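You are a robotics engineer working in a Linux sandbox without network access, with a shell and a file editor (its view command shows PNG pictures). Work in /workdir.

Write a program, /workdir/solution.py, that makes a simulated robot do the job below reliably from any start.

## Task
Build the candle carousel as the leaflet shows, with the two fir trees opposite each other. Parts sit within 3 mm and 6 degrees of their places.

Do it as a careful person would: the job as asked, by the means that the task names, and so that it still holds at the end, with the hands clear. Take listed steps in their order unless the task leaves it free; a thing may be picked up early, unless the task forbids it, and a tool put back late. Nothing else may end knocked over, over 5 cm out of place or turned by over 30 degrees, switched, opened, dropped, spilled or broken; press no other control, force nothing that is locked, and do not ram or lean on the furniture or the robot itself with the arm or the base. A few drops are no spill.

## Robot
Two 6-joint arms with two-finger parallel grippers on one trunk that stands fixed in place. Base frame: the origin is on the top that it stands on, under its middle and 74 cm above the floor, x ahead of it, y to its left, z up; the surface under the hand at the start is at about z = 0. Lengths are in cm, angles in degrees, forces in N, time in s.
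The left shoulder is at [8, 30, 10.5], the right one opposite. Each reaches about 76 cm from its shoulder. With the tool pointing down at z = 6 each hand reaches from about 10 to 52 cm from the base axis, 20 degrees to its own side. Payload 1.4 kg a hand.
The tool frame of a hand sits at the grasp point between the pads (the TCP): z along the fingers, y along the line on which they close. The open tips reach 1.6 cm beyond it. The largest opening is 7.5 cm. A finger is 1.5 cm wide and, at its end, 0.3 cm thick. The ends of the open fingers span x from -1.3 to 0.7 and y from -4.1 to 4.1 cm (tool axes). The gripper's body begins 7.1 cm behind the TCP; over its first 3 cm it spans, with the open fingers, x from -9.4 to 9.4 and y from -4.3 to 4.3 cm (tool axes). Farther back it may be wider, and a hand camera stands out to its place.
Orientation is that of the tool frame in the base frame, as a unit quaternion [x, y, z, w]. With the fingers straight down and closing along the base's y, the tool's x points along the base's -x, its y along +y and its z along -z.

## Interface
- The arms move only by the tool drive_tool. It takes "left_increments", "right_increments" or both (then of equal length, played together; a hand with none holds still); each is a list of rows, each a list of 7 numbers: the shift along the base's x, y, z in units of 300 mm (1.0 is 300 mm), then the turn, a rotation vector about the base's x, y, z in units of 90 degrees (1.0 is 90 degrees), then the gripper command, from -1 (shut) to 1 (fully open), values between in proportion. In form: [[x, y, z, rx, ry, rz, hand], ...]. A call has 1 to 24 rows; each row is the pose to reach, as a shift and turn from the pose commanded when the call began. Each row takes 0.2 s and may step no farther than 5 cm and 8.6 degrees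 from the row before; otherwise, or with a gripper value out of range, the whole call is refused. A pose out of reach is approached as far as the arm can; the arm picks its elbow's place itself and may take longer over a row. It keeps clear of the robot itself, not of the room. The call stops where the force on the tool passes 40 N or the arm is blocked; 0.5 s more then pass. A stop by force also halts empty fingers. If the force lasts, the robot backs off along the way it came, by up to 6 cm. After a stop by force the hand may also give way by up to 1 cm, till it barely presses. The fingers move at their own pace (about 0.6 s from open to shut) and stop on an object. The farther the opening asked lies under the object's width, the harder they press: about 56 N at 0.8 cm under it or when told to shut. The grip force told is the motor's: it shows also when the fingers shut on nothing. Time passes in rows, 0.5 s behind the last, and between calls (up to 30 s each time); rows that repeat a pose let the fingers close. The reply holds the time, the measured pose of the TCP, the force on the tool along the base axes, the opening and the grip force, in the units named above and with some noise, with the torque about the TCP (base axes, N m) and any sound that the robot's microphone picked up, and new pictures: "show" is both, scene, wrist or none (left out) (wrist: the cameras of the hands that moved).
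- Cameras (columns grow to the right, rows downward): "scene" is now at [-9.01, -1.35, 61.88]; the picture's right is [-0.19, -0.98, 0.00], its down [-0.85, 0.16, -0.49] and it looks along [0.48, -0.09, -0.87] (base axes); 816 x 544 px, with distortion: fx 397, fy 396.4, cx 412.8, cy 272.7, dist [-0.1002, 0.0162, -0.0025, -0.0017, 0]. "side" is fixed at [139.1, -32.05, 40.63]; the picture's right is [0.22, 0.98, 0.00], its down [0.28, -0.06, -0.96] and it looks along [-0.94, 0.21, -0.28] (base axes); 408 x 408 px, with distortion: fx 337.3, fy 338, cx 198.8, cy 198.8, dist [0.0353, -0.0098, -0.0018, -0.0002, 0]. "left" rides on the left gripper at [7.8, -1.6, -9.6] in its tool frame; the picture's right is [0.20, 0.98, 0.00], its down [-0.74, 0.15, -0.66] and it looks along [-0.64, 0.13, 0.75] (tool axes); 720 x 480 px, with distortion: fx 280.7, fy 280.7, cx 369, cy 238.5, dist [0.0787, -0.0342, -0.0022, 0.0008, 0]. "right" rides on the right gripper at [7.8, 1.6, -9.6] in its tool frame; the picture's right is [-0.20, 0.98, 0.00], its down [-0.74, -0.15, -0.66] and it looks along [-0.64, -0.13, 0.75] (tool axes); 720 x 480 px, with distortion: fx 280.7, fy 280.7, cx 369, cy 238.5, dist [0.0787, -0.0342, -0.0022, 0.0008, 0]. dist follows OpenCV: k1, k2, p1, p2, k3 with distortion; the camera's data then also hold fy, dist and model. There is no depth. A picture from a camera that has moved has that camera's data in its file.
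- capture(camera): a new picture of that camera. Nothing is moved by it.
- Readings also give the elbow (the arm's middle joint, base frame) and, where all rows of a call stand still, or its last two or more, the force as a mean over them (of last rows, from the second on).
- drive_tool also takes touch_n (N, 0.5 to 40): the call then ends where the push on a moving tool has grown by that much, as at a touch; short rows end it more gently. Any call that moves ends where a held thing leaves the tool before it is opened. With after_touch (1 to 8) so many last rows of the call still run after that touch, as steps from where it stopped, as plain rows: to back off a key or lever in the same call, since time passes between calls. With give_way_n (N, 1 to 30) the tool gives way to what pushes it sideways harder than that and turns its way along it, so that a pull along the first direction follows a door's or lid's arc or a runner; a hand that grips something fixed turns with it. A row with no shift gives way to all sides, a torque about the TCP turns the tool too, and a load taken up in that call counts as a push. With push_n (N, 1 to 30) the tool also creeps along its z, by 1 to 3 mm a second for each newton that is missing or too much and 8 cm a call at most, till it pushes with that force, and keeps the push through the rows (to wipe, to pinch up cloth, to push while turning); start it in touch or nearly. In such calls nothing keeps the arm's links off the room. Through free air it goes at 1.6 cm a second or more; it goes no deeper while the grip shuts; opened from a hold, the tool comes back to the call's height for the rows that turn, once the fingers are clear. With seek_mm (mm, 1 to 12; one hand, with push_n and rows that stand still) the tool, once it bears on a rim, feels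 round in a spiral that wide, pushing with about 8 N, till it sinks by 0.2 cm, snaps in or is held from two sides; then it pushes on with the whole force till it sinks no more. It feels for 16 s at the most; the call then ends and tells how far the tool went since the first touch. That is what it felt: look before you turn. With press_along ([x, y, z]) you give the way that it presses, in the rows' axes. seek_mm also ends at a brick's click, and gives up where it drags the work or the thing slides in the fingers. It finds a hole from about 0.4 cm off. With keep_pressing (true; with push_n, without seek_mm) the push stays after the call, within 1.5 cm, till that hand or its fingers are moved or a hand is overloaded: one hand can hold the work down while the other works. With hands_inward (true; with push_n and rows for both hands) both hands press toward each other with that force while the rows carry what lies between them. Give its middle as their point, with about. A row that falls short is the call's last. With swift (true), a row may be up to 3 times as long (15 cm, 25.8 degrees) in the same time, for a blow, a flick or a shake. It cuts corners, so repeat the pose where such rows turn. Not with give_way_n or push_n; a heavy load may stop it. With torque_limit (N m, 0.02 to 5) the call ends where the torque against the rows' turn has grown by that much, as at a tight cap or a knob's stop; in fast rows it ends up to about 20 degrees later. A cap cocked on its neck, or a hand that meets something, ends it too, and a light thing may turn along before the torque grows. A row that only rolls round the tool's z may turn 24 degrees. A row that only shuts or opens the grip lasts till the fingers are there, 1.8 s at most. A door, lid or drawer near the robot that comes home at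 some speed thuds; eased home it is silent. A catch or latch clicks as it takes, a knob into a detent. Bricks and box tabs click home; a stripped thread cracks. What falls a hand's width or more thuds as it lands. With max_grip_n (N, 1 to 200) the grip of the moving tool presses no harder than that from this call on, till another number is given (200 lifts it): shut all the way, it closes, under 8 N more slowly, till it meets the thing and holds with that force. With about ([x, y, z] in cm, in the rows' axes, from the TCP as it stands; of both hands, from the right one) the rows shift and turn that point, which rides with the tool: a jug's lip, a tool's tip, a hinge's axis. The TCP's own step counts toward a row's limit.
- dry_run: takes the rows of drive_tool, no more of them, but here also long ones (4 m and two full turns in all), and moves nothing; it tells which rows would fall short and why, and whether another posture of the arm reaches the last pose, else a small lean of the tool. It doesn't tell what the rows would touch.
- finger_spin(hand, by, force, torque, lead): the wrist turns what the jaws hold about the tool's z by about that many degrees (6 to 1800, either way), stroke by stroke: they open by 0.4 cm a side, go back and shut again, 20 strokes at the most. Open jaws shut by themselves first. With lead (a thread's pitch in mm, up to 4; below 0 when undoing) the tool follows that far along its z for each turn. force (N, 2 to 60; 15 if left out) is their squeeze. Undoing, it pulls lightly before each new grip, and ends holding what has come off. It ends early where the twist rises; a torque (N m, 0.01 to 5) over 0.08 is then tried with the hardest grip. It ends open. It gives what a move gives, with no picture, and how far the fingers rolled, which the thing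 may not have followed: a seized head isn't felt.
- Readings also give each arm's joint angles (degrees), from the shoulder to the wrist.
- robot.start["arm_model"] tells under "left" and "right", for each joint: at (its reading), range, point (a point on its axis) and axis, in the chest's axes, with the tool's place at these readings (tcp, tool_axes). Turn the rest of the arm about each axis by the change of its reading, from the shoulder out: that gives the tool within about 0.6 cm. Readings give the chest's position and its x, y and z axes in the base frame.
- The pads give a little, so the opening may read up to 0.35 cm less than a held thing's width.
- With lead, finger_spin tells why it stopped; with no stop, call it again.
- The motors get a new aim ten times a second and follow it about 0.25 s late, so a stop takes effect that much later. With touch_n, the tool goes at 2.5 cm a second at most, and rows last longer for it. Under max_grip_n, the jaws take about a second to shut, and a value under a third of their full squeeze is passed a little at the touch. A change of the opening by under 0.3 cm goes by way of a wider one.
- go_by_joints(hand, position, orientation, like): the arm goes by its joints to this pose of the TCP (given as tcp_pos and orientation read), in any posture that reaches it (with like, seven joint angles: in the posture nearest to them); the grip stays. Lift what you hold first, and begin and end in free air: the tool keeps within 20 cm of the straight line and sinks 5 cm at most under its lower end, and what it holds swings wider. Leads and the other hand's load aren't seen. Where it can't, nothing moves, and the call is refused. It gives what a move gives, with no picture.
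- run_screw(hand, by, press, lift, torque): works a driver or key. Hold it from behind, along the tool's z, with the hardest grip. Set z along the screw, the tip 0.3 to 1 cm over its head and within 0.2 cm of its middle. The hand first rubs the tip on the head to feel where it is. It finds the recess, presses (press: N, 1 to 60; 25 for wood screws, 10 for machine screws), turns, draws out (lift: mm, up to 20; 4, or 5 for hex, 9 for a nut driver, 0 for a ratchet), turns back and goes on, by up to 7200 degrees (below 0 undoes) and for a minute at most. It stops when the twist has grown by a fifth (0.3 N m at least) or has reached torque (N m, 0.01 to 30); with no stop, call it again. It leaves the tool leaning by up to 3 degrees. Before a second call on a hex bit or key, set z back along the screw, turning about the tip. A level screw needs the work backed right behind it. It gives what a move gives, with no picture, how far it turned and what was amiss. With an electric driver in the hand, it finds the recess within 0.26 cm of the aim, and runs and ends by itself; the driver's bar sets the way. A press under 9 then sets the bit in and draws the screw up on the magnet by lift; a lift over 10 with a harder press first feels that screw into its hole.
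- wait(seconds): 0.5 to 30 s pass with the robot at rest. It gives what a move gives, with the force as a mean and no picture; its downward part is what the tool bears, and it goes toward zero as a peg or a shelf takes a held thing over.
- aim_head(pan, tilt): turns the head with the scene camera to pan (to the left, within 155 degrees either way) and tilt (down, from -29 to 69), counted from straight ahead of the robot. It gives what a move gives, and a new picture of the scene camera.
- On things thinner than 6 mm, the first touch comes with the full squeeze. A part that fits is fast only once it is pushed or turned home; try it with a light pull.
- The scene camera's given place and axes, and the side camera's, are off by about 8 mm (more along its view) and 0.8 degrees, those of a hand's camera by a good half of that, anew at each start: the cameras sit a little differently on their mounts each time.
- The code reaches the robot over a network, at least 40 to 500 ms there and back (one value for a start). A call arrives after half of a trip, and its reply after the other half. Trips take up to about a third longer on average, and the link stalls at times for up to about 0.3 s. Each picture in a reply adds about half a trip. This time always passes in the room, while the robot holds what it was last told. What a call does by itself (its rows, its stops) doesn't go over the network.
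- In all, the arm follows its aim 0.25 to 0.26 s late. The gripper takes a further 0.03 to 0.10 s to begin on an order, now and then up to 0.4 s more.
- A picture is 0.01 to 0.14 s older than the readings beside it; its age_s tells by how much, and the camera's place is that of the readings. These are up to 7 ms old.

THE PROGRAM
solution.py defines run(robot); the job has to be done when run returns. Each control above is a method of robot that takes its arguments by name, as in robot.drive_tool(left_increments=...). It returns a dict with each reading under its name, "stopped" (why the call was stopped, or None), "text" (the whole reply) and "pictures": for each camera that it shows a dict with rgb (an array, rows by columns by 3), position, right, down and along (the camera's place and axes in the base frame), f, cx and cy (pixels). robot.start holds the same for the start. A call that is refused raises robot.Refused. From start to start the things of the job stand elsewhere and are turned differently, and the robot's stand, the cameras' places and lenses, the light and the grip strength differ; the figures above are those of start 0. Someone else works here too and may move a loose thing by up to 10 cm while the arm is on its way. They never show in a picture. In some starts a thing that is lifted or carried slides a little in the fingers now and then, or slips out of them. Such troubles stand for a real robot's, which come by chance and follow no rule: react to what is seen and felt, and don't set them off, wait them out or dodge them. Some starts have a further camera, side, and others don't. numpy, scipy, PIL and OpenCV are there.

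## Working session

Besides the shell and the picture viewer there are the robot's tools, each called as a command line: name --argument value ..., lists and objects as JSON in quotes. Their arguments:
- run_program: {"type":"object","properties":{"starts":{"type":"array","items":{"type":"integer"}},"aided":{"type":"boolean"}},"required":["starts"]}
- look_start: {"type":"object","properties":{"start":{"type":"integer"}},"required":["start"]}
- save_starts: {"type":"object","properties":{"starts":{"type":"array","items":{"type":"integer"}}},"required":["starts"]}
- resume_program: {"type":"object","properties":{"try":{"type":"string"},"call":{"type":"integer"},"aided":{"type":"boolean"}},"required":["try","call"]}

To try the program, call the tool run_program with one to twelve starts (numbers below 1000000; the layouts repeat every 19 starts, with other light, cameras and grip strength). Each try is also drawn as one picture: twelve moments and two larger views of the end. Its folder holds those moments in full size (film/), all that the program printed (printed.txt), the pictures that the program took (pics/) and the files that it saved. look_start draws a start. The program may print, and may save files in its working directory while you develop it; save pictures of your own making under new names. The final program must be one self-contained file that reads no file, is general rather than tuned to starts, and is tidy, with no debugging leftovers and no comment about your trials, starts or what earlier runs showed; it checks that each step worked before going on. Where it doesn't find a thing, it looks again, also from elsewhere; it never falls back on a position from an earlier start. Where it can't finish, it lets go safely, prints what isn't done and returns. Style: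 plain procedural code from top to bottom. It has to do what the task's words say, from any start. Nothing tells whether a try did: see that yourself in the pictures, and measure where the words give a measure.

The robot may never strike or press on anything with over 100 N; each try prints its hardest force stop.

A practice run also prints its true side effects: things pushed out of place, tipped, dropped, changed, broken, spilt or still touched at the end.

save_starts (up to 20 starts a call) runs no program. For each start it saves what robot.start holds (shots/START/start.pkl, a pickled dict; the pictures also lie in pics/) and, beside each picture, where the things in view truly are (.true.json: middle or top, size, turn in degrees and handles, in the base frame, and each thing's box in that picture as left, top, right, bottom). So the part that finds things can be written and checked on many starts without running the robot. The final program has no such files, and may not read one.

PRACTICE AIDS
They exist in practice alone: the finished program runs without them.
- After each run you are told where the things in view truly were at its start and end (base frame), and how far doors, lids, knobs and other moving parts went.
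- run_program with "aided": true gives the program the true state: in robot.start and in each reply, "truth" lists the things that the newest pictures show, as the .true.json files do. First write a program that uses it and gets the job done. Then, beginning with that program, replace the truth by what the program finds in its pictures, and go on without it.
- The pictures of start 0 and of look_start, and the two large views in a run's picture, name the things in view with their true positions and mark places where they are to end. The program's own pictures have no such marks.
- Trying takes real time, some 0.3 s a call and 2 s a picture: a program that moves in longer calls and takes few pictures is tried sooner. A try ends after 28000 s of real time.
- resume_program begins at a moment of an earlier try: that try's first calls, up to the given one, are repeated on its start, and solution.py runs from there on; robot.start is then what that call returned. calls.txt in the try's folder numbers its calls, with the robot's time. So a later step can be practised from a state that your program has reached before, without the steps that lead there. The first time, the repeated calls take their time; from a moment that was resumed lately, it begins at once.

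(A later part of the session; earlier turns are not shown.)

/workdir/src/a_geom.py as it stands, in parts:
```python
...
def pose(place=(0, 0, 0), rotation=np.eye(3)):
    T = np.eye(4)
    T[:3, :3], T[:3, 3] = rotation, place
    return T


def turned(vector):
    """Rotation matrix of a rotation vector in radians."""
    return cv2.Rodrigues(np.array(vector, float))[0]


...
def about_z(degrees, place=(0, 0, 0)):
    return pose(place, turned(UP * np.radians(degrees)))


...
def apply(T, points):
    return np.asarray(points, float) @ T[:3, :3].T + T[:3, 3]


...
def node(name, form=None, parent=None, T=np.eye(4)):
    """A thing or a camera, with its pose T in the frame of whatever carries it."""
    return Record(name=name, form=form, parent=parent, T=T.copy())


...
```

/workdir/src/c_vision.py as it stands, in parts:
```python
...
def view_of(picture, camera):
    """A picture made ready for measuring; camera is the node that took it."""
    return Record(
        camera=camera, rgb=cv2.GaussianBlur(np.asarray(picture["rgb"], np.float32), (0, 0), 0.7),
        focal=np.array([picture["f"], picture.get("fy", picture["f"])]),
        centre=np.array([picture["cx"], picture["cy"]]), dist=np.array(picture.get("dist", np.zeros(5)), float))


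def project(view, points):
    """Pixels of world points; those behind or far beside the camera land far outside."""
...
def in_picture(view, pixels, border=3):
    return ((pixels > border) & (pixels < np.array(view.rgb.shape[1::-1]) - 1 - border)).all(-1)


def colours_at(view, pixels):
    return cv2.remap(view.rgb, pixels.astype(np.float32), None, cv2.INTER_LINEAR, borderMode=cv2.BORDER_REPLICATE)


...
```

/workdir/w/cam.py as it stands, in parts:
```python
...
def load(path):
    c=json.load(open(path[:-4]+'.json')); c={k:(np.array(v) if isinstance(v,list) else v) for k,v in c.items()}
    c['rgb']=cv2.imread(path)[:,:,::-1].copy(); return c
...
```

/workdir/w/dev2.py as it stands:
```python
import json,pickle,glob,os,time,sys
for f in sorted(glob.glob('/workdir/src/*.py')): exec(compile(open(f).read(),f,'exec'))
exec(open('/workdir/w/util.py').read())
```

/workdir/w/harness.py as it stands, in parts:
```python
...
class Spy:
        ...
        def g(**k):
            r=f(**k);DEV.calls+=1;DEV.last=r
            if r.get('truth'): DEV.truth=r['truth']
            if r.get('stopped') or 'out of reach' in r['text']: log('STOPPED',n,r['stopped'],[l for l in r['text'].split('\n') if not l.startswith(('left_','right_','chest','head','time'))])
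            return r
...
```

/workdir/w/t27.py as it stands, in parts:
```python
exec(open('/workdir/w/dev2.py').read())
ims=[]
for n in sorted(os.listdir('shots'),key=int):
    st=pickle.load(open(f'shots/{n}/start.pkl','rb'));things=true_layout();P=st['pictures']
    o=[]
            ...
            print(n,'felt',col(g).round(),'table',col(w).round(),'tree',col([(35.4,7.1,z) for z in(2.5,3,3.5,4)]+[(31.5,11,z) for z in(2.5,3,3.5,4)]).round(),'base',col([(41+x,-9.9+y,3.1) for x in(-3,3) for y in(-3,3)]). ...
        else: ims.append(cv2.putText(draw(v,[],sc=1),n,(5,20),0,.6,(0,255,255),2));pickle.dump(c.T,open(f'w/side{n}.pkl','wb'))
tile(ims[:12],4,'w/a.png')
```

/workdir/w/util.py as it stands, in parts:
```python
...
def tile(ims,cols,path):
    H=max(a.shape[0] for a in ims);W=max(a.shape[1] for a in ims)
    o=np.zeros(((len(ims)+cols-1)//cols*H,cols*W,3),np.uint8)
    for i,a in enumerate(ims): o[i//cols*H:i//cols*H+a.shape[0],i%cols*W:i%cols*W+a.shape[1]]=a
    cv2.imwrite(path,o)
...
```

View /workdir/w/a.png

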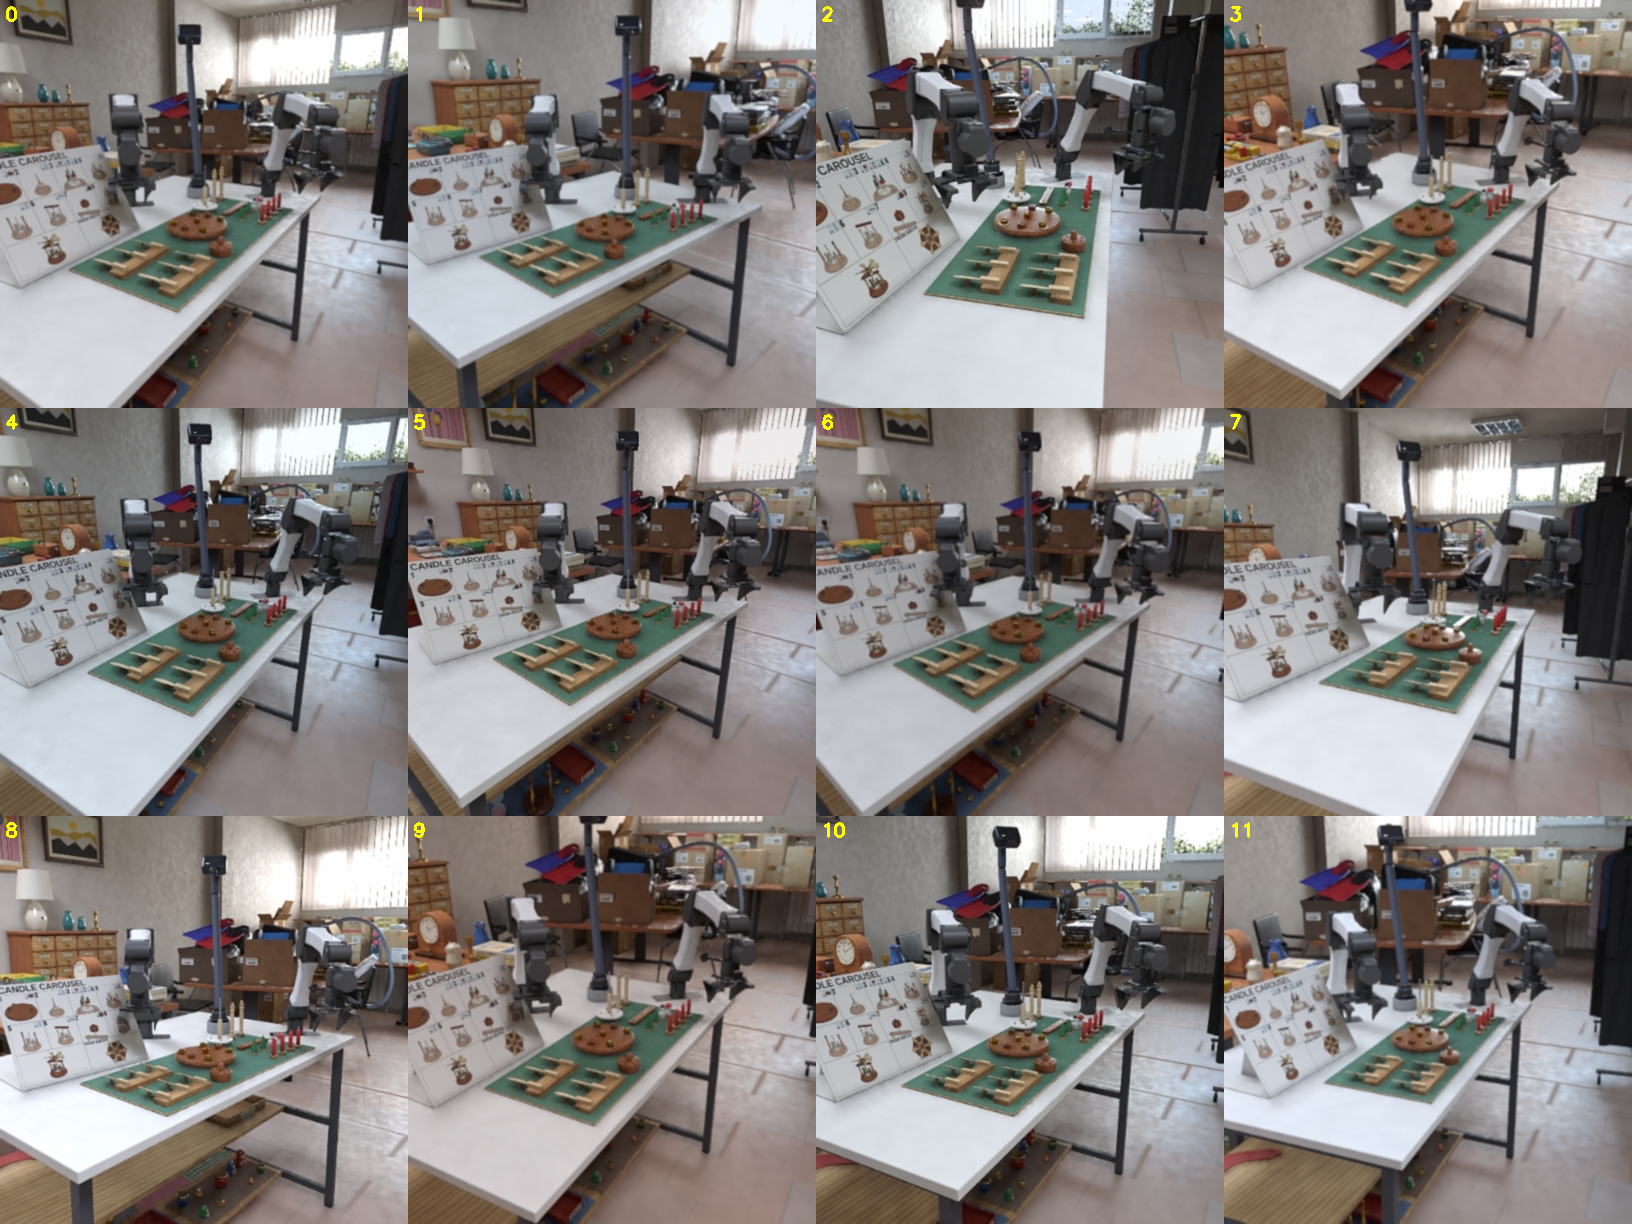

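```bash
cd /workdir; cat > w/t28.py <<'E'
exec(open('/workdir/w/dev2.py').read())
from scipy.optimize import minimize
V=[]
for n in range(19):
    if not os.path.exists(f'w/side{n}.pkl'): continue
    st=pickle.load(open(f'shots/{n}/start.pkl','rb'));V.append(view_of(st['pictures']['side'],node('c',None,None,pickle.load(open(f'w/side{n}.pkl','rb')))))
def plane(p): return about_z(p[0],(47.5,-44.5,0))@pose((p[1],0,0))@pose(rotation=turned([0,-np.radians(p[2]),0]))
def rect(p,s,us,vs):
    U,W=np.meshgrid(np.arange(*us,s),np.arange(*vs,s)[::-1]);P=apply(plane(p),np.stack([0*U,U,W],-1));I=[];M=[]
    for v in V: px=project(v,P);I.append(colours_at(v,px));M.append(in_picture(v,px))
    return np.array(I),np.array(M)
def cost(p):
    I,M=rect(p,.4,(-15,17),(2,28));g=I.mean(-1);g=g/np.array([np.median(a[m]) for a,m in zip(g,M)])[:,None,None];mu=(g*M).sum(0)/np.maximum(M.sum(0),1)
    return (((g-mu)**2)*M).sum()/M.sum()
r=min((minimize(cost,[39,o,l],method='Nelder-Mead',options=dict(initial_simplex=np.array([39,o,l])+np.r_[np.zeros((1,3)),np.diag([3,1,3])],xatol=.05,fatol=1e-6)) for o,l in((0,30),(-2,25))),key=lambda r:r.fun);print(r.x,r.fun,plane(r.x))
I,M=rect(r.x,.05,(-26,26),(-3,37));a=((I*M[...,None]).sum(0)/np.maximum(M.sum(0),1)[...,None]).astype(np.uint8)[:,:,::-1].copy()
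for u in range(-25,26,5): cv2.putText(a,str(u),(int((u+26)*20)-8,795),0,.5,(255,0,255));cv2.line(a,(int((u+26)*20),0),(int((u+26)*20),780),(255,200,0))
for w in range(0,36,5): cv2.putText(a,str(w),(0,int((37-w)*20)),0,.5,(255,0,255));cv2.line(a,(20,int((37-w)*20)),(1040,int((37-w)*20)),(255,200,0))
cv2.imwrite('w/a.png',a)
E
OMP_NUM_THREADS=1 python3 w/t28.py
```

```text
[39.25 -3.68 17.41] 0.02288934920157776 [[  0.74  -0.63  -0.23  44.65]
 [  0.6    0.77  -0.19 -46.83]
 [  0.3    0.     0.95   0.  ]
 [  0.     0.     0.     1.  ]]
```

View /workdir/w/a.png

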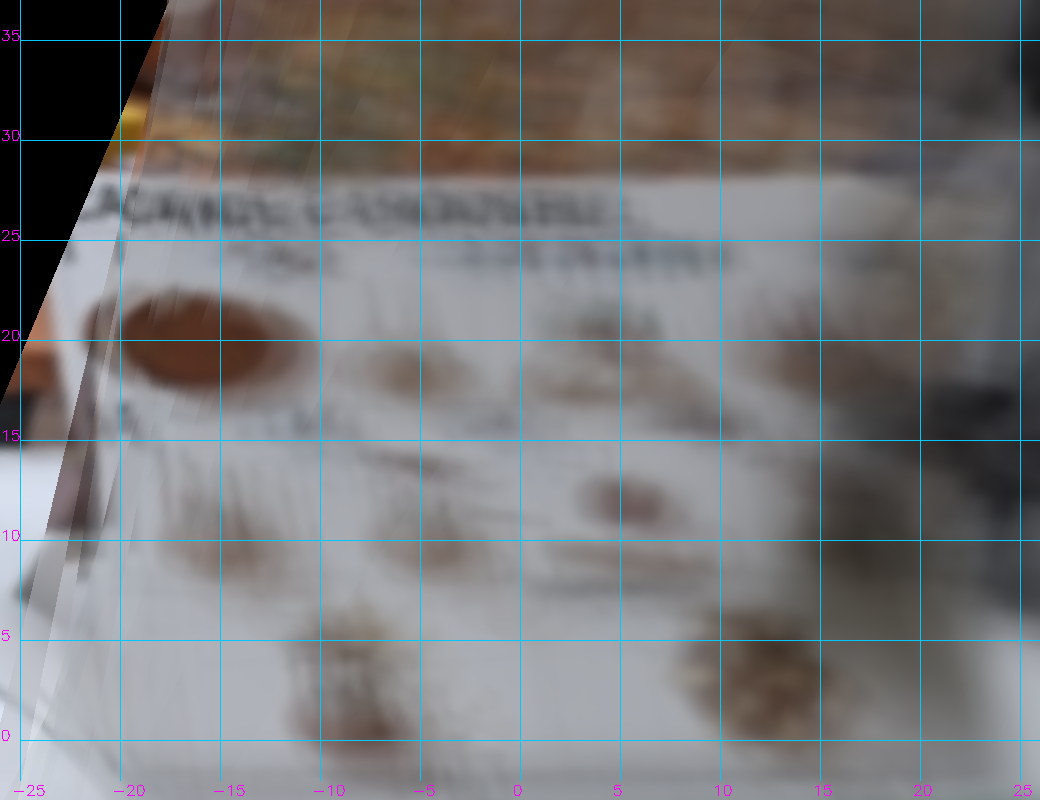

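```bash
cd /workdir; python3 - <<'E'
s=open('w/t28.py').read()
a=s.index('def cost');b=s.index('I,M=rect(r.x')
s=s[:a]+'''def cost(p):
    I,M=rect(p,.4,(-15,10),(3,30));g=I.mean(-1);g=np.array([cv2.GaussianBlur(a,(0,0),1)/cv2.GaussianBlur(a,(0,0),6)-1 for a in g])*M;mu=g.sum(0)/np.maximum(M.sum(0),1)
    return -(mu**2).sum()/((g**2).sum()/M.sum()*mu.size)
x0=min(([a,o,l] for a in(36,39,42,45) for o in(-3,-1.5,0,1.5,3) for l in(20,25,30,35,40)),key=cost)
r=minimize(cost,x0,method='Nelder-Mead',options=dict(initial_simplex=np.array(x0)+np.r_[np.zeros((1,3)),np.diag([2,1,2])],xatol=.05,fatol=1e-5));print(r.x,r.fun,plane(r.x))
'''+s[b:]
open('w/t28.py','w').write(s)
E
OMP_NUM_THREADS=1 python3 w/t28.py
```

```text
[58.7  -4.17 33.23] -0.6660799188576862 [[  0.43  -0.85  -0.28  45.33]
 [  0.71   0.52  -0.47 -48.06]
 [  0.55   0.     0.84   0.  ]
 [  0.     0.     0.     1.  ]]
```

View /workdir/w/a.png

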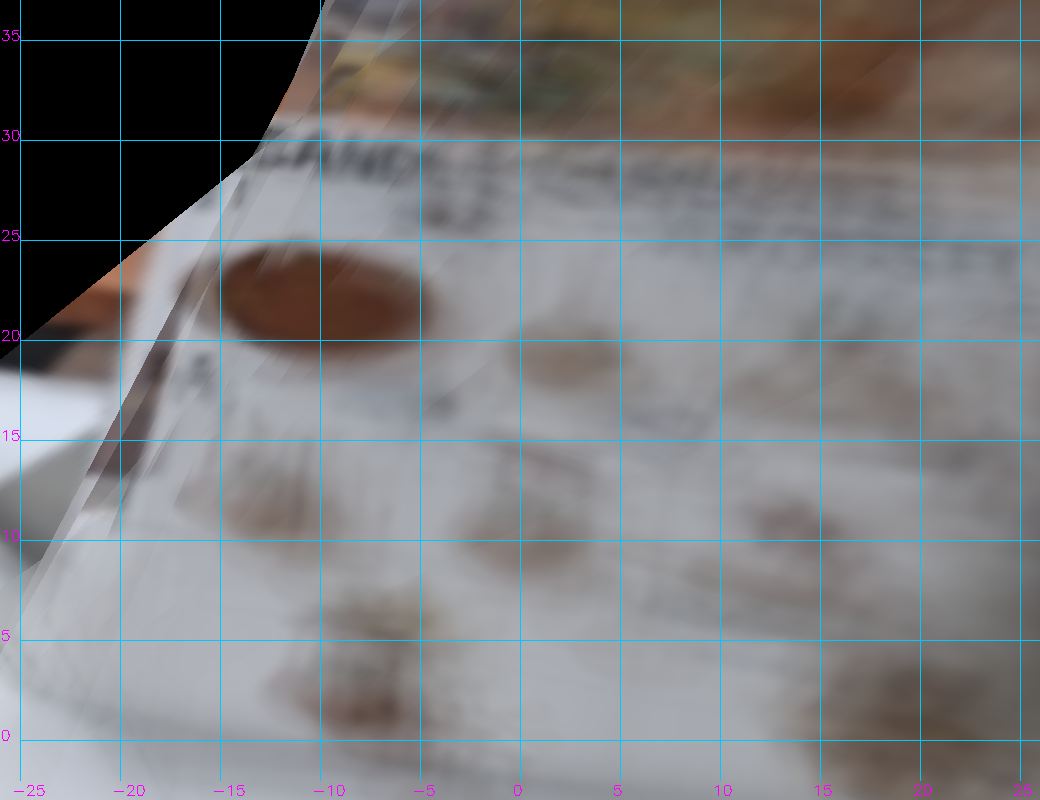

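```bash
cd /workdir; python3 - <<'E'
s=open('w/t28.py').read()
a=s.index('def cost')
s=s[:a]+'''I,M=rect(eval(sys.argv[1]),.1,(-26,26),(-3,37));ims=[]
for k in(0,2,4,7,8,11):
    a=(I[k]*M[k][...,None]).astype(np.uint8)[:,:,::-1].copy()
    for u in range(-20,26,10): cv2.line(a,(int((u+26)*10),0),(int((u+26)*10),400),(255,200,0))
    for w in range(0,36,10): cv2.line(a,(0,int((37-w)*10)),(520,int((37-w)*10)),(255,200,0))
    ims.append(a)
tile(ims,3,'w/a.png')
'''
open('w/t29.py','w').write(s)
E
OMP_NUM_THREADS=1 python3 w/t29.py [39,0,30]
```

```text
(no output)
```

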